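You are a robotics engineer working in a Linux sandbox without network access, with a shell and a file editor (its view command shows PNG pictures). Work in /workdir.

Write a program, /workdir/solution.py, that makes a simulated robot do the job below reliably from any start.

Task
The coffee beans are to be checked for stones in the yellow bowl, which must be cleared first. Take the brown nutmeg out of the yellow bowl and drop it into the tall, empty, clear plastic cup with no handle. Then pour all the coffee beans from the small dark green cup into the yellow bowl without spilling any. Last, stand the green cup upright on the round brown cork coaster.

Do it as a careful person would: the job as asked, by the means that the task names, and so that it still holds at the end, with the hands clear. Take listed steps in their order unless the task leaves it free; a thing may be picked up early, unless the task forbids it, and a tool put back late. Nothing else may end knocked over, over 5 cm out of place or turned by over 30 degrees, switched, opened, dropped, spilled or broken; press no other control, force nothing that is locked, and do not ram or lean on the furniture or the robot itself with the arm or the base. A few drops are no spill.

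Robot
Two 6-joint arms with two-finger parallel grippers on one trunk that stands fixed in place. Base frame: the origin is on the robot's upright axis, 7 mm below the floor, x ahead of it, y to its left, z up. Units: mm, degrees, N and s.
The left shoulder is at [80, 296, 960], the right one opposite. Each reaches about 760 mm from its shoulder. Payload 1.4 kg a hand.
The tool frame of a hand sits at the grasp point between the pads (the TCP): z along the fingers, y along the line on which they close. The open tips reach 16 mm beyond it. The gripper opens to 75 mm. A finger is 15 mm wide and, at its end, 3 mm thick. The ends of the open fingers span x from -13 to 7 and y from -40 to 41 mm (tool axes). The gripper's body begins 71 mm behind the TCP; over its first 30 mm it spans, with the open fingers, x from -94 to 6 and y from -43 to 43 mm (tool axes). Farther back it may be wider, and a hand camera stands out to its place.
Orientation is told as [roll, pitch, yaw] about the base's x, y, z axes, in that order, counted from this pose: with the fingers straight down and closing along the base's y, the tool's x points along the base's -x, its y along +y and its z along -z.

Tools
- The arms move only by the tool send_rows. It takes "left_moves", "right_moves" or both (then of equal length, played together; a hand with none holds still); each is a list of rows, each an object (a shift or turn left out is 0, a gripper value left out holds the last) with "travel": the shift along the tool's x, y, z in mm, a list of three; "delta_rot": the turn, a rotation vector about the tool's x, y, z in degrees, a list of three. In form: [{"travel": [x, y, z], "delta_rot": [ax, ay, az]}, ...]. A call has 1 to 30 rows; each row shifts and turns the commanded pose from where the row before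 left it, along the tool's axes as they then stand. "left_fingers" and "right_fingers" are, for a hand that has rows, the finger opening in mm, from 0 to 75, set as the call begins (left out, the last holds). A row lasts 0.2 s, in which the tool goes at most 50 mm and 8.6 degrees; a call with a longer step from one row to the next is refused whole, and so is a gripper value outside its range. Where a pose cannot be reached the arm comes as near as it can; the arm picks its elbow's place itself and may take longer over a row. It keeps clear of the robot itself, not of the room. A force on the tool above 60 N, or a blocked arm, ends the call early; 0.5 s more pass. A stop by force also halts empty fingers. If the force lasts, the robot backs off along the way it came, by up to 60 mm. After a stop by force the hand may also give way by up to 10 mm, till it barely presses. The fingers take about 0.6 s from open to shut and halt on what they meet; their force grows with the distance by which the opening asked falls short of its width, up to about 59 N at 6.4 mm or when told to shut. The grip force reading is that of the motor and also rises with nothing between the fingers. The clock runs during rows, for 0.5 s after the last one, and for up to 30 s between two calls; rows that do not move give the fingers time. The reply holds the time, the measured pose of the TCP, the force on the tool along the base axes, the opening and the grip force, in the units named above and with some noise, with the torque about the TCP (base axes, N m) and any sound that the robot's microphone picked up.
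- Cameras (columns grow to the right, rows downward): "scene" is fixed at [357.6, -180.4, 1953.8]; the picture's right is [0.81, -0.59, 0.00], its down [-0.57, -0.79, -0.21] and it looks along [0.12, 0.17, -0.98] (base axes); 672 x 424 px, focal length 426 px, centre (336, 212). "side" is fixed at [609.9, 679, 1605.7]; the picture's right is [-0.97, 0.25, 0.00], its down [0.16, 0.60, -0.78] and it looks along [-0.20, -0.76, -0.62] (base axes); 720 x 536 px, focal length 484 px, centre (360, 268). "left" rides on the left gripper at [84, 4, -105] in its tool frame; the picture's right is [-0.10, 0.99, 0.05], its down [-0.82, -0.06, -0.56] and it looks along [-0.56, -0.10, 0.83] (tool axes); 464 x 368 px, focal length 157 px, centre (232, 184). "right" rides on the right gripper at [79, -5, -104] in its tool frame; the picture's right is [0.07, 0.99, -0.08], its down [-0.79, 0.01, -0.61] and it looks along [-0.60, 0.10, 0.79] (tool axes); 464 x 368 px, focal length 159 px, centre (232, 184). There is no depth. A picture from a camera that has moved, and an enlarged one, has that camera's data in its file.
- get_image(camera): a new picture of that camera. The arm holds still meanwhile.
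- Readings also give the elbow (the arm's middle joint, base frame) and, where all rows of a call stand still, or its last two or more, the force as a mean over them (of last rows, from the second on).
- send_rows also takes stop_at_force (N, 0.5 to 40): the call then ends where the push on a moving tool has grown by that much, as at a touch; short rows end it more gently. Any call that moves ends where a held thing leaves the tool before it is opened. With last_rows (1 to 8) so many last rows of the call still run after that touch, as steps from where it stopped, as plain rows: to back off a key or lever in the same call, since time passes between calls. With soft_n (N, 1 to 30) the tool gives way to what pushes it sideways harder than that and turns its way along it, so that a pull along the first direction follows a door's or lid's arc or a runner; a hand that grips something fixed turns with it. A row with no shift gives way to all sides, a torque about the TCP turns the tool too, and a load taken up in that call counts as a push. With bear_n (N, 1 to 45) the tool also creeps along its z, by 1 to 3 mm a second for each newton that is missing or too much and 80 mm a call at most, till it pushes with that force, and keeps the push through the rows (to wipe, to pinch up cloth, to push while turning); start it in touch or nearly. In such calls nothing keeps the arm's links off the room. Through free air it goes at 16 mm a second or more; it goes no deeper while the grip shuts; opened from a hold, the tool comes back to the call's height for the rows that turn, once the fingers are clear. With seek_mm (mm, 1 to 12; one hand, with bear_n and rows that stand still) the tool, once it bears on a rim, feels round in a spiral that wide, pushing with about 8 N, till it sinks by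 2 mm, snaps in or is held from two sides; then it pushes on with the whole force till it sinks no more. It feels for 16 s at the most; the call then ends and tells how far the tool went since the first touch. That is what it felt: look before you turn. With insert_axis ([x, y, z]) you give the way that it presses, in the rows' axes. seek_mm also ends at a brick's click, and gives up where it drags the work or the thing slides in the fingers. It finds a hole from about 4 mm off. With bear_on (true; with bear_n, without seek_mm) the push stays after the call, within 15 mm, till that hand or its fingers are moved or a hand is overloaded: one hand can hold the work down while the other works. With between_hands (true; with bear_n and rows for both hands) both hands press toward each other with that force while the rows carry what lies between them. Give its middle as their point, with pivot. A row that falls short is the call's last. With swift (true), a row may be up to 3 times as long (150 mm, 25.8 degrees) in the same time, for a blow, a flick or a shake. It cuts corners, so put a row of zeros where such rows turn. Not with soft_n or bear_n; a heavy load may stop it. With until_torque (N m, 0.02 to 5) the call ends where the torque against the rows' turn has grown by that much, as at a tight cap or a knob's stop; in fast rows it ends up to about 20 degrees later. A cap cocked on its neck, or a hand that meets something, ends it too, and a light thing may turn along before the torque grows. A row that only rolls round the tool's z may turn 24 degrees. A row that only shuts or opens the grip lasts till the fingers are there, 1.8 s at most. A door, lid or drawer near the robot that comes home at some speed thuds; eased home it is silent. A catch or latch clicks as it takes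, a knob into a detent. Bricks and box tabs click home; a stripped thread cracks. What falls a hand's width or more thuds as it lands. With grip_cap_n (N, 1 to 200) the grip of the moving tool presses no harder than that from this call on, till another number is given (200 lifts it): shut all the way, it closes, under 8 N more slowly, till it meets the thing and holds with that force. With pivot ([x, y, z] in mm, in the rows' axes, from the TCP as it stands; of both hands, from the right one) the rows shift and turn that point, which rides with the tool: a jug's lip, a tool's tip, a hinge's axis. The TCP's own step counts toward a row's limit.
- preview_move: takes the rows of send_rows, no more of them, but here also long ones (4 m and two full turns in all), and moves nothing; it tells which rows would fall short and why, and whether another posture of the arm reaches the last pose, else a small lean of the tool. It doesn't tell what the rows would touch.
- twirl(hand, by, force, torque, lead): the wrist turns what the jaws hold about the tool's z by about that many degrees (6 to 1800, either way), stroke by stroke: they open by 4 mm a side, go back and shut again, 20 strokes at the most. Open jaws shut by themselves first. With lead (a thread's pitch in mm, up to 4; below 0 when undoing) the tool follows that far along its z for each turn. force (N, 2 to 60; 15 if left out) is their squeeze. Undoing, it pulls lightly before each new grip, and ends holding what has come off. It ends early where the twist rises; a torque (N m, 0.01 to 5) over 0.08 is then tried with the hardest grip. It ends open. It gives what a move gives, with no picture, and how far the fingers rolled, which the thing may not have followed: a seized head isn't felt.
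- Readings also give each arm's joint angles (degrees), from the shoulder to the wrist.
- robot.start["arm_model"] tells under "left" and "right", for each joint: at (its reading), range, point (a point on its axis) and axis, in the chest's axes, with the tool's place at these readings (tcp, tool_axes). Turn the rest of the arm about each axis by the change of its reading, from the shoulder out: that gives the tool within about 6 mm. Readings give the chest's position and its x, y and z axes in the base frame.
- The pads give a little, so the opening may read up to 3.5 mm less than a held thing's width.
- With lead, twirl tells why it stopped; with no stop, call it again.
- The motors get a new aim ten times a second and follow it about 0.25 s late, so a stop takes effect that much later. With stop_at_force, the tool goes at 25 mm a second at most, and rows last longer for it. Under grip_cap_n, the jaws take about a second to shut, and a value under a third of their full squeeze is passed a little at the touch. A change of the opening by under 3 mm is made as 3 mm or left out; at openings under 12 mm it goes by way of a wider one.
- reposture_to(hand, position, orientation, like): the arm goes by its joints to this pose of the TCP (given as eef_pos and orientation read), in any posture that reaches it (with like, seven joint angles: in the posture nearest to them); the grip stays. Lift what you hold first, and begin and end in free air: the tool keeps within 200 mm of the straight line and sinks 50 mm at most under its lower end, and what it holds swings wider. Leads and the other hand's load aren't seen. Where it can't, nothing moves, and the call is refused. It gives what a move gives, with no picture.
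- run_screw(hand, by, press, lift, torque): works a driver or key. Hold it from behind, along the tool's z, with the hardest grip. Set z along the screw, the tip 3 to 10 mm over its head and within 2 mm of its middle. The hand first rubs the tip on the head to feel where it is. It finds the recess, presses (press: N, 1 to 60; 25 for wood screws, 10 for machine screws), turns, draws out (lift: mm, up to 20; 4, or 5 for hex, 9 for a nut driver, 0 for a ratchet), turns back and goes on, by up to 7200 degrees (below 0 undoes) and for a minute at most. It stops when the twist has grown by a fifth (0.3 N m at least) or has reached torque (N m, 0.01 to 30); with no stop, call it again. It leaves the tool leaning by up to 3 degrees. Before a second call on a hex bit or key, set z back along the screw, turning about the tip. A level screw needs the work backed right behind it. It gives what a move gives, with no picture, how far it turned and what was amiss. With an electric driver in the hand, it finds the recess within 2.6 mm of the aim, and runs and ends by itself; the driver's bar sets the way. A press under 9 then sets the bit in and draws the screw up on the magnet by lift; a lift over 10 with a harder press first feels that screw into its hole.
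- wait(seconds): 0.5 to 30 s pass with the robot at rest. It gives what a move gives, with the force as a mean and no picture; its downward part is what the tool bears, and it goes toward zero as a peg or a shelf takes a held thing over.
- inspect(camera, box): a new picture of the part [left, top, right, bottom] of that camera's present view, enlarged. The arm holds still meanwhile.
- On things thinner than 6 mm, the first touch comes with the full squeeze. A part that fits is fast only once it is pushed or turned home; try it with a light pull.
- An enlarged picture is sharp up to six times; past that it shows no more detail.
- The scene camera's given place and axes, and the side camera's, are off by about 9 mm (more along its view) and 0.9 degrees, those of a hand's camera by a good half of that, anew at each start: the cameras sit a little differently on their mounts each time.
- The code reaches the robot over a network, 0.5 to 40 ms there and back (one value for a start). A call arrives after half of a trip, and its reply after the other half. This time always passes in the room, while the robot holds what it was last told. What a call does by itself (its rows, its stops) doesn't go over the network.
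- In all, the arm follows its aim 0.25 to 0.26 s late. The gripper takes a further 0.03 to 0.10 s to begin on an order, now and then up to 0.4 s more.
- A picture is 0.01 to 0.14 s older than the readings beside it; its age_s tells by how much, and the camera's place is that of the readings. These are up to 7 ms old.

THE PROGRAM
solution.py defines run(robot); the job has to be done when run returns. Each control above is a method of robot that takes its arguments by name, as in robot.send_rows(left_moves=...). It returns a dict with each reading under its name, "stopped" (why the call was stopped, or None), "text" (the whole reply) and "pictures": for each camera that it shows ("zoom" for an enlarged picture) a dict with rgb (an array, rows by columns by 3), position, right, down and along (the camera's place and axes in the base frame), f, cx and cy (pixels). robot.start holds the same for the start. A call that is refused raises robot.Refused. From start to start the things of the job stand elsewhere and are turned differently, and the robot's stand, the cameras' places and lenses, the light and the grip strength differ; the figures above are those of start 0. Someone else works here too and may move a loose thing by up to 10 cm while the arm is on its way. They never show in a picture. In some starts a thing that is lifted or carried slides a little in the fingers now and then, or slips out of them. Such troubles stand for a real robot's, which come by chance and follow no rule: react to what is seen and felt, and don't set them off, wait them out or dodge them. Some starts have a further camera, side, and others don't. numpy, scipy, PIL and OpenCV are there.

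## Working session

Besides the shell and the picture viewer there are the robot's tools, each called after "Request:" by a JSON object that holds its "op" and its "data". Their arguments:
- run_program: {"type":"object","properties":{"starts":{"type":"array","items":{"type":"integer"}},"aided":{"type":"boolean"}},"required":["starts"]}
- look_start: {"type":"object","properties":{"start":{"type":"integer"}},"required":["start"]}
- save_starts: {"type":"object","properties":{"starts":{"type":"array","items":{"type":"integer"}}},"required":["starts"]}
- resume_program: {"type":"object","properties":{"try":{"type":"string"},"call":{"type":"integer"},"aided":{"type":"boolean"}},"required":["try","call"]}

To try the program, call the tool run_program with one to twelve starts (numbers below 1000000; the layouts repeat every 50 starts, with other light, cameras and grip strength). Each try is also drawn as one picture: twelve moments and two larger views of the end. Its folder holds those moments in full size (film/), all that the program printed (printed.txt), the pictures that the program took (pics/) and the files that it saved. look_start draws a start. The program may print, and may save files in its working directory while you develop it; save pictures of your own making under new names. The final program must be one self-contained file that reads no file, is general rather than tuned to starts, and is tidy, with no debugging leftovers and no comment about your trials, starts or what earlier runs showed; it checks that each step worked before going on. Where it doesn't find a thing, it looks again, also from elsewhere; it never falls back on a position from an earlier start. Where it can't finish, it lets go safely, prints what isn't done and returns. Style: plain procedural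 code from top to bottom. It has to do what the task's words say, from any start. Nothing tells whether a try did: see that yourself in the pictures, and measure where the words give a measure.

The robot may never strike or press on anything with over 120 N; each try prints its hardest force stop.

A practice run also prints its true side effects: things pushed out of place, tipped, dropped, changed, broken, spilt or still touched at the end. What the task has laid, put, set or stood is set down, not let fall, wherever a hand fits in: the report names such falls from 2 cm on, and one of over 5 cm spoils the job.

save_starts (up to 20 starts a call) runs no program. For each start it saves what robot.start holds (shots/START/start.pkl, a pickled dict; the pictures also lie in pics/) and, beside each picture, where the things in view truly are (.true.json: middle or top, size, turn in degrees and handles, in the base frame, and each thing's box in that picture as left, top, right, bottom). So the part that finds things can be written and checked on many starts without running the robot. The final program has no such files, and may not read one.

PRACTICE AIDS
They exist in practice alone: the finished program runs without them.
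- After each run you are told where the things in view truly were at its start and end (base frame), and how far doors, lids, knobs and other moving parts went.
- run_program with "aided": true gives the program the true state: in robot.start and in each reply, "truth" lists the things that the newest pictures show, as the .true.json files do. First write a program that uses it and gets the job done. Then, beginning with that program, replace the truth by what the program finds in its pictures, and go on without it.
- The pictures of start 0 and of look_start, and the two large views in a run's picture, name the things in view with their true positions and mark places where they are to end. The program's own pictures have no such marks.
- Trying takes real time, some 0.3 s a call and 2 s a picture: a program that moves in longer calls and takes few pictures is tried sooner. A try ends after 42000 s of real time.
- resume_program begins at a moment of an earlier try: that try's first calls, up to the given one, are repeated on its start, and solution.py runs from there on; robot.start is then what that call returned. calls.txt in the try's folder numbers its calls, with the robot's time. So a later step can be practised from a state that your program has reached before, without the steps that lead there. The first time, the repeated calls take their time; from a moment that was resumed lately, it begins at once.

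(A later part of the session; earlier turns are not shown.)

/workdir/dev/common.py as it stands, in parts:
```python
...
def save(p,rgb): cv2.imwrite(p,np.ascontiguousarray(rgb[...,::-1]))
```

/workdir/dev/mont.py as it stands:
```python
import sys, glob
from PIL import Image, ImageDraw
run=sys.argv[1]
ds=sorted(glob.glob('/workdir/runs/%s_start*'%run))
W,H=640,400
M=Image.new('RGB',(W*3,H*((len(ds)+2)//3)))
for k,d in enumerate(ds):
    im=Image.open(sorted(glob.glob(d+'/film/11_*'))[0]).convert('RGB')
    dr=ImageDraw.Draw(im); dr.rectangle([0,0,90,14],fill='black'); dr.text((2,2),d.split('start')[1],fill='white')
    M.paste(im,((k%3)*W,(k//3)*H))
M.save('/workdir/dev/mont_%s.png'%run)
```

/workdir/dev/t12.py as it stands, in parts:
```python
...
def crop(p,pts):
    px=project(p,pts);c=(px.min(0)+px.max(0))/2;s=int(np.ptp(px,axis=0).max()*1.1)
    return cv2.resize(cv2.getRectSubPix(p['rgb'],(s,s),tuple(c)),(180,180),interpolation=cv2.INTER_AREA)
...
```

View /workdir/dev/cups_038.png

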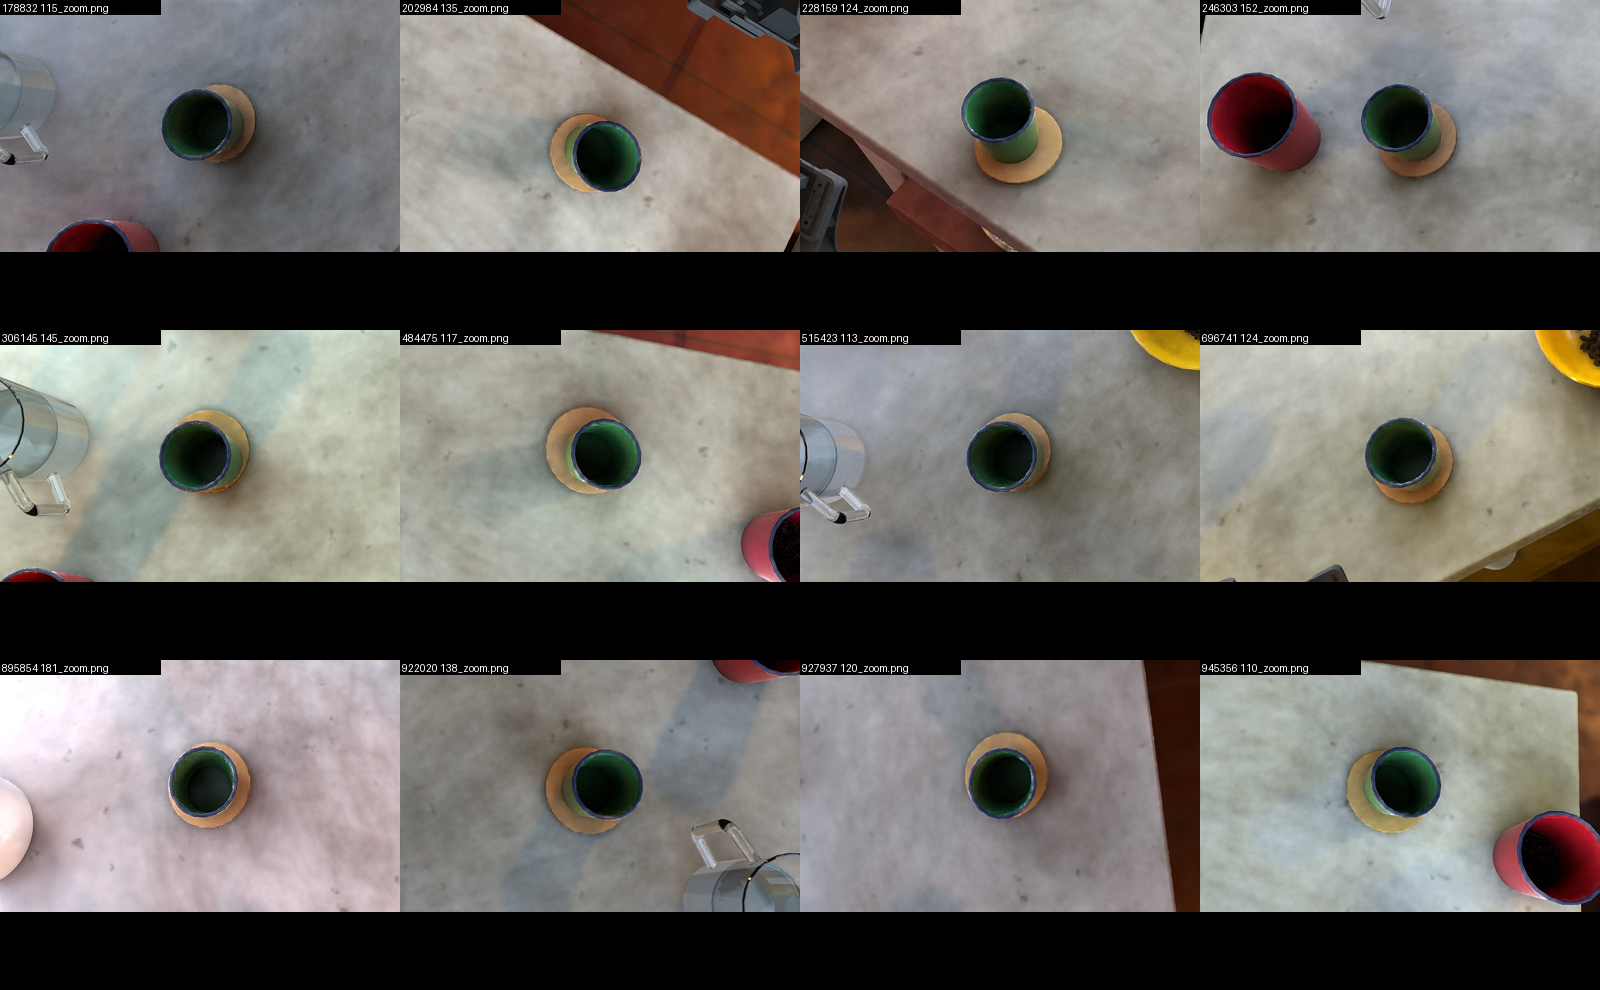

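```bash
cd /workdir; cat > dev/cups.py <<'EOF'
import glob, sys, numpy as np
from PIL import Image, ImageDraw
run=sys.argv[1]
ds=sorted(glob.glob('/workdir/runs/%s_start*'%run))
M=Image.new('RGB',(300*4,300*3))
for k,d in enumerate(ds):
    z=sorted(glob.glob(d+'/pics/*zoom*.png'))
    im=Image.open(z[-1]).convert('RGB'); w,h=im.size
    r=int(h*0.27)
    im=im.crop((w//2-r,h//2-r,w//2+r,h//2+r)).resize((300,300),Image.BICUBIC)
    a=(np.asarray(im)/255.)**0.42
    im=Image.fromarray((a*255).astype('uint8'))
    dr=ImageDraw.Draw(im); dr.rectangle([0,0,60,14],fill='black'); dr.text((2,2),d.split('start')[1],fill='white')
    M.paste(im,((k%4)*300,(k//4)*300))
M.save('/workdir/dev/cups_%s.png'%run)
EOF
python3 dev/cups.py 038
```

```text
(no output)
```

View /workdir/dev/cups_038.png

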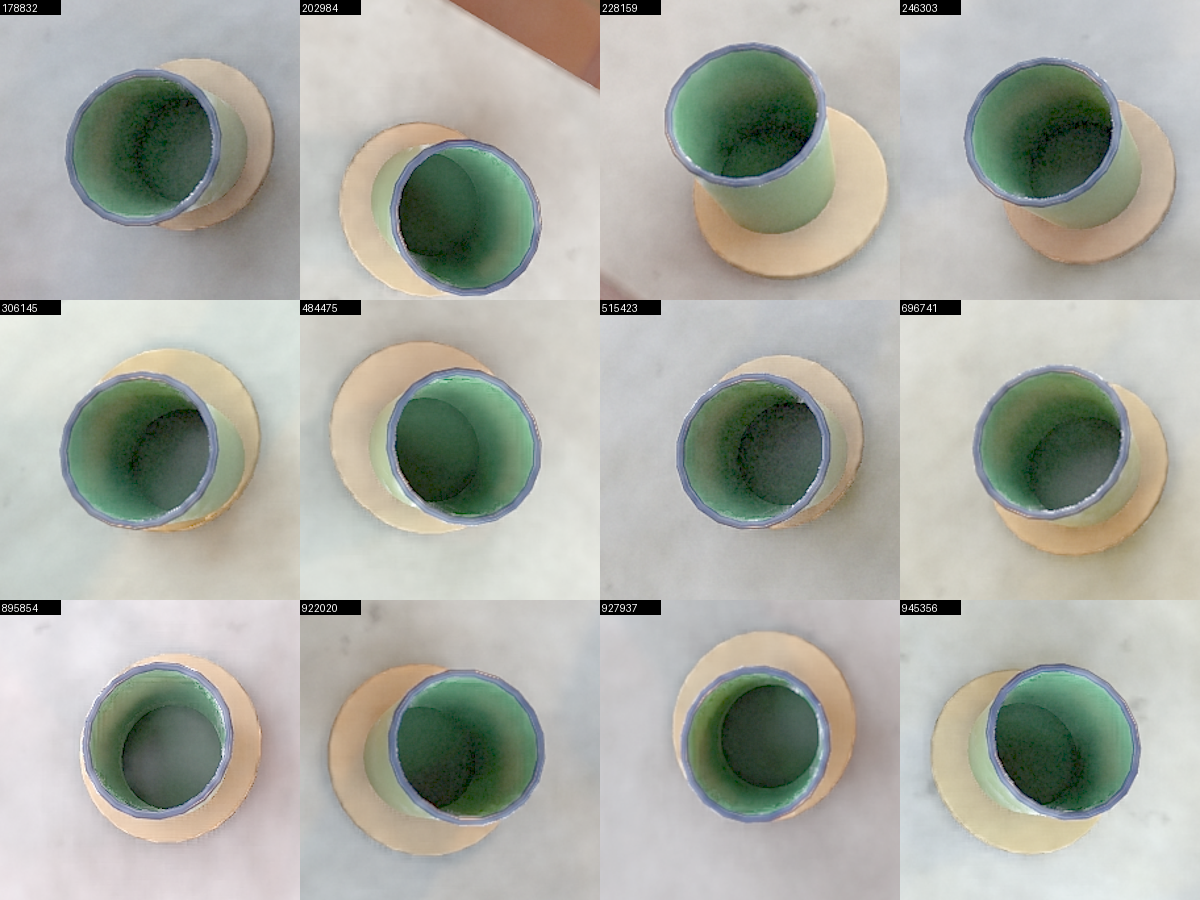

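Request:
{"op": "run_program", "data": {"starts": [962863,945852,317805,620127,169626,907444,112865,934686,107667,347440,823301,881183]}}

```text
start 962863: the program ran to its end; ended at 122 s after 95 calls; force stops 0; side effects: none; picture: runs/039_start962863/film.png
truly, at the start (base frame, mm): nutmeg middle [576.0, 3.0, 884.0], turned -92.0 degrees; shaker cup middle [514.0, -233.0, 947.0], turned -49.0 degrees; coffee bean cup middle [551.0, 158.0, 905.0], turned 87.0 degrees; yellow bowl middle [576.0, 3.0, 903.0], turned -92.0 degrees; coaster middle [595.0, 279.0, 875.0], turned 118.0 degrees; tall glass middle [451.0, 227.0, 639.0], turned -58.0 degrees; glass middle [460.0, -273.0, 620.0], turned 109.0 degrees; ramekin middle [433.0, -394.0, 595.0], turned -83.0 degrees; glass middle [431.0, -172.0, 620.0], turned 93.0 degrees; plate middle [538.0, 378.0, 659.0], turned -51.0 degrees; plate middle [537.0, 378.0, 654.0], turned 38.0 degrees; plate middle [537.0, 378.0, 648.0], turned -126.0 degrees; plate middle [538.0, 379.0, 642.0], turned -27.0 degrees; plate middle [537.0, 378.0, 636.0], turned 126.0 degrees; plate middle [538.0, 379.0, 630.0], turned -102.0 degrees; plate middle [538.0, 378.0, 625.0], turned 7.0 degrees
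truly, at the end (base frame, mm): nutmeg middle [515.0, -231.0, 884.0], turned -113.0 degrees; shaker cup middle [514.0, -233.0, 947.0], turned -49.0 degrees; coffee bean cup middle [592.0, 280.0, 911.0], turned 105.0 degrees; yellow bowl middle [576.0, 4.0, 903.0], turned -92.0 degrees; coaster middle [597.0, 277.0, 875.0], turned 118.0 degrees; microwave door middle [271.0, -640.0, 1098.0], turned to 0.0 degrees (shut 0.0, open 100.0); microwave stop button middle [44.0, -616.0, 1006.0], slid to -0.0 (shut 0.0, open 2.0); microwave start button middle [0.0, -615.0, 1006.0], slid to -0.0 (shut 0.0, open 2.0)
truly, parts that move: microwave door turns from 0 (shut) to 100 (open) degrees: 0 at the start, 0 to 0 on the way, 0 at the end; microwave stop button slides from 0 (shut) to 2 (open) mm: -0 at the start, -0 to -0 on the way, -0 at the end; milk frother switch slides from 0 (shut) to 16 (open) mm: 0 at the start, 0 to 0 on the way, 0 at the end; microwave start button slides from 0 (shut) to 2 (open) mm: -0 at the start, -0 to -0 on the way, -0 at the end; coffee maker switch slides from 0 (shut) to 16 (open) mm: 0 at the start, 0 to 0 on the way, 0 at the end

start 945852: the program ran to its end; ended at 130 s after 101 calls; force stops 0; side effects: none; picture: runs/039_start945852/film.png
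truly, at the start (base frame, mm): nutmeg middle [546.0, 68.0, 894.0], turned -84.0 degrees; shaker cup middle [498.0, -174.0, 956.0], turned -94.0 degrees; coffee bean cup middle [482.0, 237.0, 913.0], turned -34.0 degrees; yellow bowl middle [546.0, 68.0, 911.0], turned -84.0 degrees; coaster middle [493.0, 425.0, 883.0], turned -65.0 degrees; tall glass middle [396.0, 243.0, 648.0], turned -54.0 degrees; tall glass middle [447.0, 121.0, 648.0], turned 37.0 degrees; plate middle [460.0, 414.0, 668.0], turned -43.0 degrees; glass middle [471.0, -242.0, 628.0], turned 117.0 degrees; plate middle [460.0, 414.0, 663.0], turned 46.0 degrees; plate middle [460.0, 413.0, 656.0], turned -118.0 degrees; ramekin middle [460.0, -365.0, 603.0], turned -76.0 degrees; plate middle [460.0, 414.0, 650.0], turned -19.0 degrees; plate middle [460.0, 414.0, 644.0], turned 133.0 degrees; tall glass middle [524.0, 230.0, 648.0], turned -170.0 degrees; plate middle [460.0, 414.0, 639.0], turned -95.0 degrees
truly, at the end (base frame, mm): nutmeg middle [508.0, -165.0, 894.0], turned 66.0 degrees; shaker cup middle [498.0, -174.0, 956.0], turned -94.0 degrees; coffee bean cup middle [499.0, 424.0, 919.0], turned 123.0 degrees; yellow bowl middle [547.0, 68.0, 911.0], turned -84.0 degrees; coaster middle [494.0, 426.0, 883.0], turned -65.0 degrees; microwave door middle [333.0, -631.0, 1106.0], turned to 0.0 degrees (shut 0.0, open 100.0); microwave time dial middle [82.0, -631.0, 1111.0], turned to -0.0 degrees (shut 0.0, open 330.0); microwave stop button middle [105.0, -638.0, 1015.0], slid to -0.0 (shut 0.0, open 2.0); coffee tin middle [488.0, 635.0, 926.0], turned -67.0 degrees
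truly, parts that move: microwave door turns from 0 (shut) to 100 (open) degrees: 0 at the start, 0 to 0 on the way, 0 at the end; microwave stop button slides from 0 (shut) to 2 (open) mm: -0 at the start, -0 to -0 on the way, -0 at the end; microwave time dial turns from 0 (shut) to 330 (open) degrees: -0 at the start, -0 to -0 on the way, -0 at the end; milk frother switch slides from 0 (shut) to 16 (open) mm: 0 at the start, 0 to 0 on the way, 0 at the end

start 317805: the program ran to its end; ended at 136 s after 102 calls; force stops 0; side effects: none; picture: runs/039_start317805/film.png
truly, at the start (base frame, mm): nutmeg middle [547.0, -90.0, 896.0], turned -86.0 degrees; shaker cup middle [491.0, -249.0, 958.0], turned 102.0 degrees; coffee bean cup middle [503.0, 139.0, 916.0], turned 179.0 degrees; yellow bowl middle [547.0, -90.0, 914.0], turned -86.0 degrees; coaster middle [589.0, 362.0, 886.0], turned 112.0 degrees; microwave door middle [297.0, -606.0, 1109.0], turned to 0.0 degrees (shut 0.0, open 100.0); microwave stop button middle [68.0, -604.0, 1017.0], slid to -0.0 (shut 0.0, open 2.0); microwave start button middle [24.0, -607.0, 1017.0], slid to -0.0 (shut 0.0, open 2.0); coffee tin middle [509.0, 479.0, 928.0], turned -69.0 degrees; microwave turntable middle [301.0, -801.0, 1021.0], turned to 0.0 degrees (shut 0.0, open 90.0); tall glass middle [426.0, 228.0, 651.0], turned -17.0 degrees; plate middle [462.0, 434.0, 670.0], turned -45.0 degrees; plate middle [462.0, 434.0, 665.0], turned 44.0 degrees; plate middle [462.0, 433.0, 659.0], turned -120.0 degrees; plate middle [462.0, 434.0, 653.0], turned -22.0 degrees; plate middle [462.0, 434.0, 647.0], turned 131.0 degrees
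truly, at the end (base frame, mm): nutmeg middle [502.0, -245.0, 897.0], turned -69.0 degrees; shaker cup middle [491.0, -249.0, 958.0], turned 102.0 degrees; coffee bean cup middle [589.0, 361.0, 922.0], turned -29.0 degrees; yellow bowl middle [547.0, -89.0, 914.0], turned -86.0 degrees; coaster middle [589.0, 362.0, 886.0], turned 112.0 degrees; microwave door middle [297.0, -606.0, 1109.0], turned to 0.0 degrees (shut 0.0, open 100.0); coffee tin middle [509.0, 479.0, 928.0], turned -69.0 degrees; microwave stop button middle [68.0, -604.0, 1017.0], slid to -0.0 (shut 0.0, open 2.0); microwave start button middle [24.0, -607.0, 1017.0], slid to -0.0 (shut 0.0, open 2.0); toaster oven door middle [288.0, -657.0, 1372.0], turned to -0.0 degrees (shut 0.0, open 88.0)
truly, parts that move: microwave door turns from 0 (shut) to 100 (open) degrees: 0 at the start, 0 to 0 on the way, 0 at the end; microwave stop button slides from 0 (shut) to 2 (open) mm: -0 at the start, -0 to -0 on the way, -0 at the end; microwave start button slides from 0 (shut) to 2 (open) mm: -0 at the start, -0 to -0 on the way, -0 at the end; microwave turntable turns from 0 (shut) to 90 (open) degrees: 0 at the start, 0 to 0 on the way, 0 at the end; toaster oven door turns from 0 (shut) to 88 (open) degrees: -0 at the start, -0 to -0 on the way, -0 at the end; milk frother switch slides from 0 (shut) to 16 (open) mm: 0 at the start, 0 to 0 on the way, 0 at the end; milk frother whisk turns from 0 (shut) to 360 (open) degrees: 0 at the start, 0 to 0 on the way, 0 at the end; coffee maker switch slides from 0 (shut) to 16 (open) mm: 0 at the start, 0 to 0 on the way, 0 at the end

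start 620127: the program ran to its end; ended at 130 s after 109 calls; force stops 0; side effects: none; picture: runs/039_start620127/film.png
truly, at the start (base frame, mm): nutmeg middle [593.0, -38.0, 898.0], turned -84.0 degrees; shaker cup middle [539.0, -219.0, 959.0], turned 20.0 degrees; coffee bean cup middle [524.0, 189.0, 917.0], turned 22.0 degrees; yellow bowl middle [593.0, -38.0, 915.0], turned -84.0 degrees; coaster middle [446.0, 320.0, 887.0], turned 178.0 degrees; plate middle [494.0, 390.0, 671.0], turned -43.0 degrees; tall glass middle [424.0, 165.0, 652.0], turned 39.0 degrees; plate middle [494.0, 390.0, 666.0], turned 47.0 degrees; plate middle [494.0, 390.0, 660.0], turned -117.0 degrees; plate middle [494.0, 390.0, 654.0], turned -19.0 degrees; plate middle [494.0, 390.0, 648.0], turned 134.0 degrees; plate middle [494.0, 390.0, 643.0], turned -94.0 degrees; coffee tin middle [529.0, 529.0, 929.0], turned -66.0 degrees; plate middle [494.0, 390.0, 637.0], turned 16.0 degrees; glass middle [490.0, -248.0, 632.0], turned 169.0 degrees; plate middle [494.0, 390.0, 631.0], turned -139.0 degrees
truly, at the end (base frame, mm): nutmeg middle [537.0, -205.0, 898.0], turned -104.0 degrees; shaker cup middle [539.0, -219.0, 959.0], turned 20.0 degrees; coffee bean cup middle [448.0, 326.0, 923.0], turned 36.0 degrees; yellow bowl middle [593.0, -38.0, 915.0], turned -84.0 degrees; coaster middle [448.0, 323.0, 887.0], turned 178.0 degrees; microwave door middle [377.0, -656.0, 1110.0], turned to 0.0 degrees (shut 0.0, open 100.0); microwave time dial middle [126.0, -659.0, 1114.0], turned to -0.0 degrees (shut 0.0, open 330.0); coffee tin middle [529.0, 529.0, 929.0], turned -66.0 degrees; microwave stop button middle [149.0, -665.0, 1018.0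], slid to -0.0 (shut 0.0, open 2.0); microwave start button middle [105.0, -670.0, 1018.0], slid to -0.0 (shut 0.0, open 2.0)
truly, parts that move: microwave stop button slides from 0 (shut) to 2 (open) mm: -0 at the start, -0 to -0 on the way, -0 at the end; microwave door turns from 0 (shut) to 100 (open) degrees: 0 at the start, 0 to 0 on the way, 0 at the end; microwave start button slides from 0 (shut) to 2 (open) mm: -0 at the start, -0 to -0 on the way, -0 at the end; microwave time dial turns from 0 (shut) to 330 (open) degrees: -0 at the start, -0 to -0 on the way, -0 at the end; milk frother switch slides from 0 (shut) to 16 (open) mm: 0 at the start, 0 to 0 on the way, 0 at the end; coffee maker switch slides from 0 (shut) to 16 (open) mm: 0 at the start, 0 to 0 on the way, 0 at the end

start 169626: the program ran to its end; ended at 170 s after 145 calls; force stops 0; side effects: none; picture: runs/039_start169626/film.png
truly, at the start (base frame, mm): nutmeg middle [582.0, -157.0, 901.0], turned -91.0 degrees; shaker cup middle [441.0, -226.0, 962.0], turned -96.0 degrees; coffee bean cup middle [665.0, 73.0, 920.0], turned 14.0 degrees; yellow bowl middle [582.0, -157.0, 918.0], turned -91.0 degrees; coaster middle [583.0, 265.0, 890.0], turned 12.0 degrees; coffee tin middle [589.0, 413.0, 933.0], turned -73.0 degrees; plate middle [537.0, 257.0, 675.0], turned -50.0 degrees; glass middle [473.0, -396.0, 635.0], turned 110.0 degrees; plate middle [537.0, 257.0, 669.0], turned 40.0 degrees; plate middle [537.0, 257.0, 663.0], turned -124.0 degrees; plate middle [537.0, 257.0, 657.0], turned -26.0 degrees; glass middle [482.0, -304.0, 635.0], turned 104.0 degrees; plate middle [536.0, 257.0, 651.0], turned 127.0 degrees; plate middle [537.0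, 257.0, 646.0], turned -101.0 degrees; plate middle [537.0, 257.0, 640.0], turned 9.0 degrees; plate middle [536.0, 257.0, 635.0], turned -146.0 degrees
truly, at the end (base frame, mm): nutmeg middle [425.0, -238.0, 905.0], turned -140.0 degrees; shaker cup middle [441.0, -226.0, 962.0], turned -96.0 degrees; coffee bean cup middle [590.0, 267.0, 926.0], turned 164.0 degrees; yellow bowl middle [587.0, -154.0, 918.0], turned -89.0 degrees; coaster middle [585.0, 265.0, 890.0], turned 12.0 degrees; coffee tin middle [589.0, 413.0, 933.0], turned -73.0 degrees
truly, parts that move: milk frother switch slides from 0 (shut) to 16 (open) mm: 0 at the start, 0 to 0 on the way, 0 at the end

start 907444: the program ran to its end; ended at 126 s after 97 calls; force stops 0; side effects: none; picture: runs/039_start907444/film.png
truly, at the start (base frame, mm): nutmeg middle [522.0, -93.0, 901.0], turned -90.0 degrees; shaker cup middle [452.0, -346.0, 962.0], turned 71.0 degrees; coffee bean cup middle [590.0, 152.0, 920.0], turned -142.0 degrees; yellow bowl middle [522.0, -93.0, 918.0], turned -90.0 degrees; coaster middle [501.0, 352.0, 891.0], turned -146.0 degrees; coffee tin middle [527.0, 477.0, 933.0], turned -73.0 degrees; tall glass middle [409.0, 187.0, 655.0], turned 29.0 degrees; glass middle [414.0, -195.0, 635.0], turned 105.0 degrees; glass middle [421.0, -290.0, 635.0], turned 92.0 degrees; plate middle [511.0, 377.0, 675.0], turned -50.0 degrees; plate middle [511.0, 377.0, 669.0], turned 40.0 degrees; plate middle [511.0, 377.0, 663.0], turned -124.0 degrees; plate middle [511.0, 377.0, 657.0], turned -26.0 degrees; plate middle [510.0, 377.0, 651.0], turned 127.0 degrees; plate middle [511.0, 377.0, 646.0], turned -101.0 degrees; glass middle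 [420.0, -92.0, 635.0], turned 78.0 degrees
truly, at the end (base frame, mm): nutmeg middle [473.0, -342.0, 901.0], turned -76.0 degrees; shaker cup middle [452.0, -346.0, 962.0], turned 71.0 degrees; coffee bean cup middle [502.0, 349.0, 926.0], turned 6.0 degrees; yellow bowl middle [522.0, -93.0, 918.0], turned -90.0 degrees; coaster middle [501.0, 355.0, 891.0], turned -147.0 degrees; microwave door middle [269.0, -647.0, 1113.0], turned to 0.0 degrees (shut 0.0, open 100.0); coffee tin middle [527.0, 477.0, 933.0], turned -73.0 degrees; microwave time dial middle [19.0, -620.0, 1118.0], turned to -0.0 degrees (shut 0.0, open 330.0); microwave stop button middle [41.0, -629.0, 1022.0], slid to -0.0 (shut 0.0, open 2.0); microwave start button middle [-3.0, -629.0, 1022.0], slid to -0.0 (shut 0.0, open 2.0)
truly, parts that move: microwave door turns from 0 (shut) to 100 (open) degrees: 0 at the start, 0 to 0 on the way, 0 at the end; microwave time dial turns from 0 (shut) to 330 (open) degrees: -0 at the start, -0 to -0 on the way, -0 at the end; microwave stop button slides from 0 (shut) to 2 (open) mm: -0 at the start, -0 to -0 on the way, -0 at the end; microwave start button slides from 0 (shut) to 2 (open) mm: -0 at the start, -0 to -0 on the way, -0 at the end; milk frother switch slides from 0 (shut) to 16 (open) mm: 0 at the start, 0 to 0 on the way, 0 at the end; milk frother whisk turns from 0 (shut) to 360 (open) degrees: 0 at the start, 0 to 0 on the way, 0 at the end; coffee maker switch slides from 0 (shut) to 16 (open) mm: 0 at the start, 0 to 0 on the way, 0 at the end

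start 112865: the program ran to its end; ended at 132 s after 103 calls; force stops 0; side effects: none; picture: runs/039_start112865/film.png
truly, at the start (base frame, mm): nutmeg middle [554.0, -69.0, 889.0], turned -96.0 degrees; shaker cup middle [500.0, -339.0, 951.0], turned 71.0 degrees; coffee bean cup middle [444.0, 115.0, 909.0], turned 36.0 degrees; yellow bowl middle [554.0, -69.0, 907.0], turned -96.0 degrees; coaster middle [627.0, 332.0, 879.0], turned 89.0 degrees; glass middle [419.0, -331.0, 624.0], turned 105.0 degrees; glass middle [436.0, -241.0, 624.0], turned 99.0 degrees; plate middle [544.0, 313.0, 663.0], turned -55.0 degrees; plate middle [544.0, 313.0, 658.0], turned 34.0 degrees; ramekin middle [383.0, -450.0, 599.0], turned -88.0 degrees; tall glass middle [446.0, 140.0, 644.0], turned 12.0 degrees; plate middle [544.0, 312.0, 652.0], turned -130.0 degrees; plate middle [544.0, 313.0, 646.0], turned -31.0 degrees; glass middle [445.0, -151.0, 624.0], turned 61.0 degrees; plate middle [543.0, 313.0, 640.0], turned 122.0 degrees; plate middle [544.0, 313.0, 635.0], turned -106.0 degrees
truly, at the end (base frame, mm): nutmeg middle [500.0, -333.0, 889.0], turned -88.0 degrees; shaker cup middle [500.0, -339.0, 951.0], turned 71.0 degrees; coffee bean cup middle [627.0, 333.0, 915.0], turned -165.0 degrees; yellow bowl middle [554.0, -67.0, 907.0], turned -96.0 degrees; coaster middle [627.0, 333.0, 879.0], turned 89.0 degrees; microwave door middle [203.0, -683.0, 1102.0], turned to 0.0 degrees (shut 0.0, open 100.0); coffee tin middle [614.0, 498.0, 921.0], turned -79.0 degrees
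truly, parts that move: milk frother switch slides from 0 (shut) to 16 (open) mm: 0 at the start, 0 to 0 on the way, 0 at the end; microwave door turns from 0 (shut) to 100 (open) degrees: 0 at the start, 0 to 0 on the way, 0 at the end; milk frother whisk turns from 0 (shut) to 360 (open) degrees: 0 at the start, 0 to 0 on the way, 0 at the end; coffee maker switch slides from 0 (shut) to 16 (open) mm: 0 at the start, 0 to 0 on the way, 0 at the end

start 934686: the program ran to its end; ended at 182 s after 127 calls; force stops 0; side effects: none; picture: runs/039_start934686/film.png
truly, at the start (base frame, mm): nutmeg middle [568.0, -198.0, 895.0], turned -96.0 degrees; shaker cup middle [526.0, -451.0, 956.0], turned -16.0 degrees; coffee bean cup middle [717.0, -36.0, 914.0], turned 173.0 degrees; yellow bowl middle [568.0, -198.0, 912.0], turned -96.0 degrees; coaster middle [578.0, 148.0, 884.0], turned 58.0 degrees; glass middle [423.0, -337.0, 629.0], turned 83.0 degrees; glass middle [445.0, -242.0, 629.0], turned 108.0 degrees; coffee tin middle [631.0, 369.0, 927.0], turned -79.0 degrees; ramekin middle [408.0, -453.0, 604.0], turned -88.0 degrees; plate middle [575.0, 309.0, 669.0], turned -56.0 degrees; tall glass middle [538.0, -361.0, 649.0], turned -177.0 degrees; plate middle [574.0, 309.0, 663.0], turned 34.0 degrees; glass middle [472.0, -154.0, 629.0], turned 61.0 degrees; plate middle [574.0, 308.0, 657.0], turned -130.0 degrees; plate middle [575.0, 309.0, 651.0], turned -32.0 degrees; plate middle [574.0, 309.0, 645.0], turned 121.0 degrees
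truly, at the end (base frame, mm): nutmeg middle [524.0, -430.0, 895.0], turned -168.0 degrees; shaker cup middle [526.0, -451.0, 956.0], turned -16.0 degrees; coffee bean cup middle [573.0, 148.0, 920.0], turned -161.0 degrees; yellow bowl middle [568.0, -198.0, 912.0], turned -96.0 degrees; coaster middle [578.0, 148.0, 884.0], turned 58.0 degrees; microwave door middle [227.0, -685.0, 1107.0], turned to 0.0 degrees (shut 0.0, open 100.0); coffee tin middle [631.0, 369.0, 927.0], turned -79.0 degrees; microwave stop button middle [3.0, -643.0, 1016.0], slid to -0.0 (shut 0.0, open 2.0)
truly, parts that move: milk frother switch slides from 0 (shut) to 16 (open) mm: 0 at the start, 0 to 0 on the way, 0 at the end; microwave door turns from 0 (shut) to 100 (open) degrees: 0 at the start, 0 to 0 on the way, 0 at the end; microwave stop button slides from 0 (shut) to 2 (open) mm: -0 at the start, -0 to -0 on the way, -0 at the end; coffee maker switch slides from 0 (shut) to 16 (open) mm: 0 at the start, 0 to 0 on the way, 0 at the end; coffee maker lid turns from 0 (shut) to 110 (open) degrees: 105 at the start, 105 to 105 on the way, 105 at the end

start 107667: the program ran to its end; ended at 153 s after 133 calls; force stops 0; side effects: none; picture: runs/039_start107667/film.png
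truly, at the start (base frame, mm): nutmeg middle [510.0, -159.0, 900.0], turned -91.0 degrees; shaker cup middle [476.0, -319.0, 962.0], turned 104.0 degrees; coffee bean cup middle [645.0, -1.0, 920.0], turned -13.0 degrees; yellow bowl middle [510.0, -159.0, 918.0], turned -91.0 degrees; coaster middle [431.0, 130.0, 890.0], turned 35.0 degrees; microwave door middle [220.0, -640.0, 1113.0], turned to 0.0 degrees (shut 0.0, open 100.0); coffee tin middle [516.0, 411.0, 933.0], turned -73.0 degrees; microwave stop button middle [-7.0, -621.0, 1022.0], slid to -0.0 (shut 0.0, open 2.0); microwave start button middle [-51.0, -621.0, 1022.0], slid to -0.0 (shut 0.0, open 2.0); microwave turntable middle [209.0, -835.0, 1026.0], turned to 0.0 degrees (shut 0.0, open 90.0); plate middle [466.0, 383.0, 675.0], turned -50.0 degrees; toaster oven door middle [207.0, -691.0, 1376.0], turned to -0.0 degrees (shut 0.0, open 88.0); tall glass middle [413.0, 181.0, 655.0], turned -21.0 degrees; plate middle [465.0, 384.0, 635.0], turned -146.0 degrees; clear jug middle [712.0, 421.0, 962.0], turned 179.0 degrees
truly, at the end (base frame, mm): nutmeg middle [483.0, -317.0, 902.0], turned -111.0 degrees; shaker cup middle [476.0, -319.0, 962.0], turned 104.0 degrees; coffee bean cup middle [438.0, 128.0, 926.0], turned -18.0 degrees; yellow bowl middle [510.0, -159.0, 918.0], turned -91.0 degrees; coaster middle [431.0, 125.0, 890.0], turned 35.0 degrees; coffee tin middle [516.0, 411.0, 933.0], turned -73.0 degrees; microwave door middle [220.0, -640.0, 1113.0], turned to 0.0 degrees (shut 0.0, open 100.0)
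truly, parts that move: microwave door turns from 0 (shut) to 100 (open) degrees: 0 at the start, 0 to 0 on the way, 0 at the end; microwave stop button slides from 0 (shut) to 2 (open) mm: -0 at the start, -0 to -0 on the way, -0 at the end; microwave start button slides from 0 (shut) to 2 (open) mm: -0 at the start, -0 to -0 on the way, -0 at the end; microwave turntable turns from 0 (shut) to 90 (open) degrees: 0 at the start, 0 to 0 on the way, 0 at the end; toaster oven door turns from 0 (shut) to 88 (open) degrees: -0 at the start, -0 to -0 on the way, -0 at the end; milk frother switch slides from 0 (shut) to 16 (open) mm: 0 at the start, 0 to 0 on the way, 0 at the end; milk frother whisk turns from 0 (shut) to 360 (open) degrees: 0 at the start, 0 to 0 on the way, 0 at the end; coffee maker switch slides from 0 (shut) to 16 (open) mm: 0 at the start, 0 to 0 on the way, 0 at the end

start 347440: the program ran to its end; ended at 197 s after 167 calls; force stops 0; side effects: none; picture: runs/039_start347440/film.png
truly, at the start (base frame, mm): nutmeg middle [582.0, -195.0, 886.0], turned -94.0 degrees; shaker cup middle [567.0, -386.0, 948.0], turned 5.0 degrees; coffee bean cup middle [613.0, -24.0, 906.0], turned -149.0 degrees; yellow bowl middle [582.0, -195.0, 904.0], turned -94.0 degrees; coaster middle [757.0, 192.0, 876.0], turned -141.0 degrees; glass middle [429.0, -329.0, 621.0], turned 102.0 degrees; coffee tin middle [618.0, 374.0, 918.0], turned -76.0 degrees; glass middle [481.0, -232.0, 621.0], turned 102.0 degrees; plate middle [565.0, 326.0, 660.0], turned -53.0 degrees; plate middle [564.0, 326.0, 655.0], turned 37.0 degrees; ramekin middle [437.0, -443.0, 596.0], turned -85.0 degrees; plate middle [564.0, 325.0, 649.0],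 turned -127.0 degrees; plate middle [565.0, 326.0, 643.0], turned -29.0 degrees; plate middle [564.0, 326.0, 637.0], turned 124.0 degrees; plate middle [565.0, 326.0, 631.0], turned -104.0 degrees; glass middle [485.0, -142.0, 621.0], turned 64.0 degrees
truly, at the end (base frame, mm): nutmeg middle [554.0, -382.0, 886.0], turned -28.0 degrees; shaker cup middle [567.0, -387.0, 948.0], turned 5.0 degrees; coffee bean cup middle [757.0, 194.0, 911.0], turned -124.0 degrees; yellow bowl middle [583.0, -197.0, 904.0], turned -94.0 degrees; coaster middle [758.0, 192.0, 876.0], turned -141.0 degrees; microwave door middle [267.0, -684.0, 1099.0], turned to 0.0 degrees (shut 0.0, open 100.0); coffee tin middle [618.0, 374.0, 918.0], turned -76.0 degrees; microwave time dial middle [20.0, -643.0, 1103.0], turned to -0.0 degrees (shut 0.0, open 330.0)
truly, parts that move: microwave door turns from 0 (shut) to 100 (open) degrees: 0 at the start, 0 to 0 on the way, 0 at the end; microwave time dial turns from 0 (shut) to 330 (open) degrees: -0 at the start, -0 to -0 on the way, -0 at the end; microwave stop button slides from 0 (shut) to 2 (open) mm: -0 at the start, -0 to -0 on the way, -0 at the end; milk frother switch slides from 0 (shut) to 16 (open) mm: 0 at the start, 0 to 0 on the way, 0 at the end; coffee maker switch slides from 0 (shut) to 16 (open) mm: 0 at the start, 0 to 0 on the way, 0 at the end

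start 823301: the program ran to its end; ended at 132 s after 97 calls; force stops 0; side effects: none; picture: runs/039_start823301/film.png
truly, at the start (base frame, mm): nutmeg middle [565.0, -122.0, 889.0], turned -86.0 degrees; shaker cup middle [546.0, -419.0, 951.0], turned -20.0 degrees; coffee bean cup middle [477.0, 31.0, 909.0], turned 4.0 degrees; yellow bowl middle [565.0, -122.0, 907.0], turned -86.0 degrees; coaster middle [488.0, 215.0, 879.0], turned 121.0 degrees; coffee tin middle [529.0, 447.0, 921.0], turned -69.0 degrees; glass middle [425.0, -259.0, 624.0], turned 138.0 degrees; tall glass middle [444.0, 207.0, 643.0], turned -17.0 degrees; plate middle [481.0, 413.0, 663.0], turned -46.0 degrees; plate middle [481.0, 413.0, 658.0], turned 44.0 degrees; plate middle [481.0, 413.0, 652.0], turned -120.0 degrees; plate middle [481.0, 413.0, 646.0], turned -22.0 degrees; tall glass middle [403.0, 128.0, 643.0], turned -13.0 degrees; plate middle [480.0, 413.0, 640.0], turned 131.0 degrees; ramekin middle [438.0, -393.0, 599.0], turned -32.0 degrees; plate middle [481.0, 413.0, 634.0], turned -97.0 degrees
truly, at the end (base frame, mm): nutmeg middle [544.0, -431.0, 889.0], turned -154.0 degrees; shaker cup middle [546.0, -419.0, 951.0], turned -20.0 degrees; coffee bean cup middle [490.0, 225.0, 915.0], turned 166.0 degrees; yellow bowl middle [566.0, -119.0, 907.0], turned -86.0 degrees; coaster middle [491.0, 220.0, 879.0], turned 120.0 degrees; microwave door middle [313.0, -626.0, 1102.0], turned to 0.0 degrees (shut 0.0, open 100.0); coffee tin middle [529.0, 447.0, 921.0], turned -69.0 degrees; microwave time dial middle [62.0, -617.0, 1106.0], turned to -0.0 degrees (shut 0.0, open 330.0); microwave stop button middle [85.0, -624.0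, 1010.0], slid to -0.0 (shut 0.0, open 2.0); microwave start button middle [41.0, -627.0, 1010.0], slid to -0.0 (shut 0.0, open 2.0)
truly, parts that move: microwave door turns from 0 (shut) to 100 (open) degrees: 0 at the start, 0 to 0 on the way, 0 at the end; microwave stop button slides from 0 (shut) to 2 (open) mm: -0 at the start, -0 to -0 on the way, -0 at the end; microwave start button slides from 0 (shut) to 2 (open) mm: -0 at the start, -0 to -0 on the way, -0 at the end; microwave time dial turns from 0 (shut) to 330 (open) degrees: -0 at the start, -0 to -0 on the way, -0 at the end; milk frother switch slides from 0 (shut) to 16 (open) mm: 0 at the start, 0 to 0 on the way, 0 at the end; milk frother whisk turns from 0 (shut) to 360 (open) degrees: 0 at the start, 0 to 0 on the way, 0 at the end; coffee maker switch slides from 0 (shut) to 16 (open) mm: 0 at the start, 0 to 0 on the way, 0 at the end; coffee maker lid turns from 0 (shut) to 110 (open) degrees: 105 at the start, 105 to 105 on the way, 105 at the end

start 881183: the program ran to its end; ended at 131 s after 102 calls; force stops 0; side effects: none; picture: runs/039_start881183/film.png
truly, at the start (base frame, mm): nutmeg middle [540.0, -168.0, 899.0], turned -91.0 degrees; shaker cup middle [529.0, -429.0, 961.0], turned 170.0 degrees; coffee bean cup middle [421.0, 12.0, 918.0], turned 127.0 degrees; yellow bowl middle [540.0, -168.0, 916.0], turned -91.0 degrees; coaster middle [538.0, 227.0, 888.0], turned 38.0 degrees; coffee tin middle [548.0, 401.0, 931.0], turned -73.0 degrees; glass middle [399.0, -224.0, 633.0], turned 95.0 degrees; plate middle [497.0, 336.0, 673.0], turned -50.0 degrees; plate middle [497.0, 336.0, 668.0], turned 39.0 degrees; plate middle [497.0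, 336.0, 662.0], turned -125.0 degrees; glass middle [453.0, -324.0, 633.0], turned 138.0 degrees; plate middle [497.0, 337.0, 655.0], turned -26.0 degrees; plate middle [497.0, 336.0, 650.0], turned 127.0 degrees; plate middle [497.0, 337.0, 644.0], turned -101.0 degrees; plate middle [497.0, 337.0, 638.0], turned 8.0 degrees; plate middle [497.0, 337.0, 633.0], turned -146.0 degrees
truly, at the end (base frame, mm): nutmeg middle [520.0, -427.0, 899.0], turned 90.0 degrees; shaker cup middle [529.0, -429.0, 961.0], turned 170.0 degrees; coffee bean cup middle [541.0, 229.0, 924.0], turned 154.0 degrees; yellow bowl middle [540.0, -170.0, 916.0], turned -91.0 degrees; coaster middle [542.0, 227.0, 888.0], turned 38.0 degrees; coffee tin middle [548.0, 401.0, 931.0], turned -73.0 degrees; microwave door middle [248.0, -686.0, 1112.0], turned to 0.0 degrees (shut 0.0, open 100.0); microwave stop button middle [20.0, -666.0, 1020.0], slid to -0.0 (shut 0.0, open 2.0)
truly, parts that move: milk frother switch slides from 0 (shut) to 16 (open) mm: 0 at the start, 0 to 0 on the way, 0 at the end; microwave door turns from 0 (shut) to 100 (open) degrees: 0 at the start, 0 to 0 on the way, 0 at the end; microwave stop button slides from 0 (shut) to 2 (open) mm: -0 at the start, -0 to -0 on the way, -0 at the end; milk frother whisk turns from 0 (shut) to 360 (open) degrees: 0 at the start, 0 to 0 on the way, 0 at the end; coffee maker switch slides from 0 (shut) to 16 (open) mm: 0 at the start, 0 to 0 on the way, 0 at the end
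```

```bash
cd /workdir; python3 dev/mont.py 039; python3 dev/cups.py 039; wc -c runs/039_start*/printed.txt; cat runs/039_start*/printed.txt | head -20; md5sum solution.py runs/039_start881183/solution.py
```

```text
0 runs/039_start107667/printed.txt
0 runs/039_start112865/printed.txt
0 runs/039_start169626/printed.txt
0 runs/039_start317805/printed.txt
0 runs/039_start347440/printed.txt
0 runs/039_start620127/printed.txt
0 runs/039_start823301/printed.txt
0 runs/039_start881183/printed.txt
0 runs/039_start907444/printed.txt
0 runs/039_start934686/printed.txt
0 runs/039_start945852/printed.txt
0 runs/039_start962863/printed.txt
0 total
e6e0216170f544addc30f57d9d66e776  solution.py
e6e0216170f544addc30f57d9d66e776  runs/039_start881183/solution.py
```

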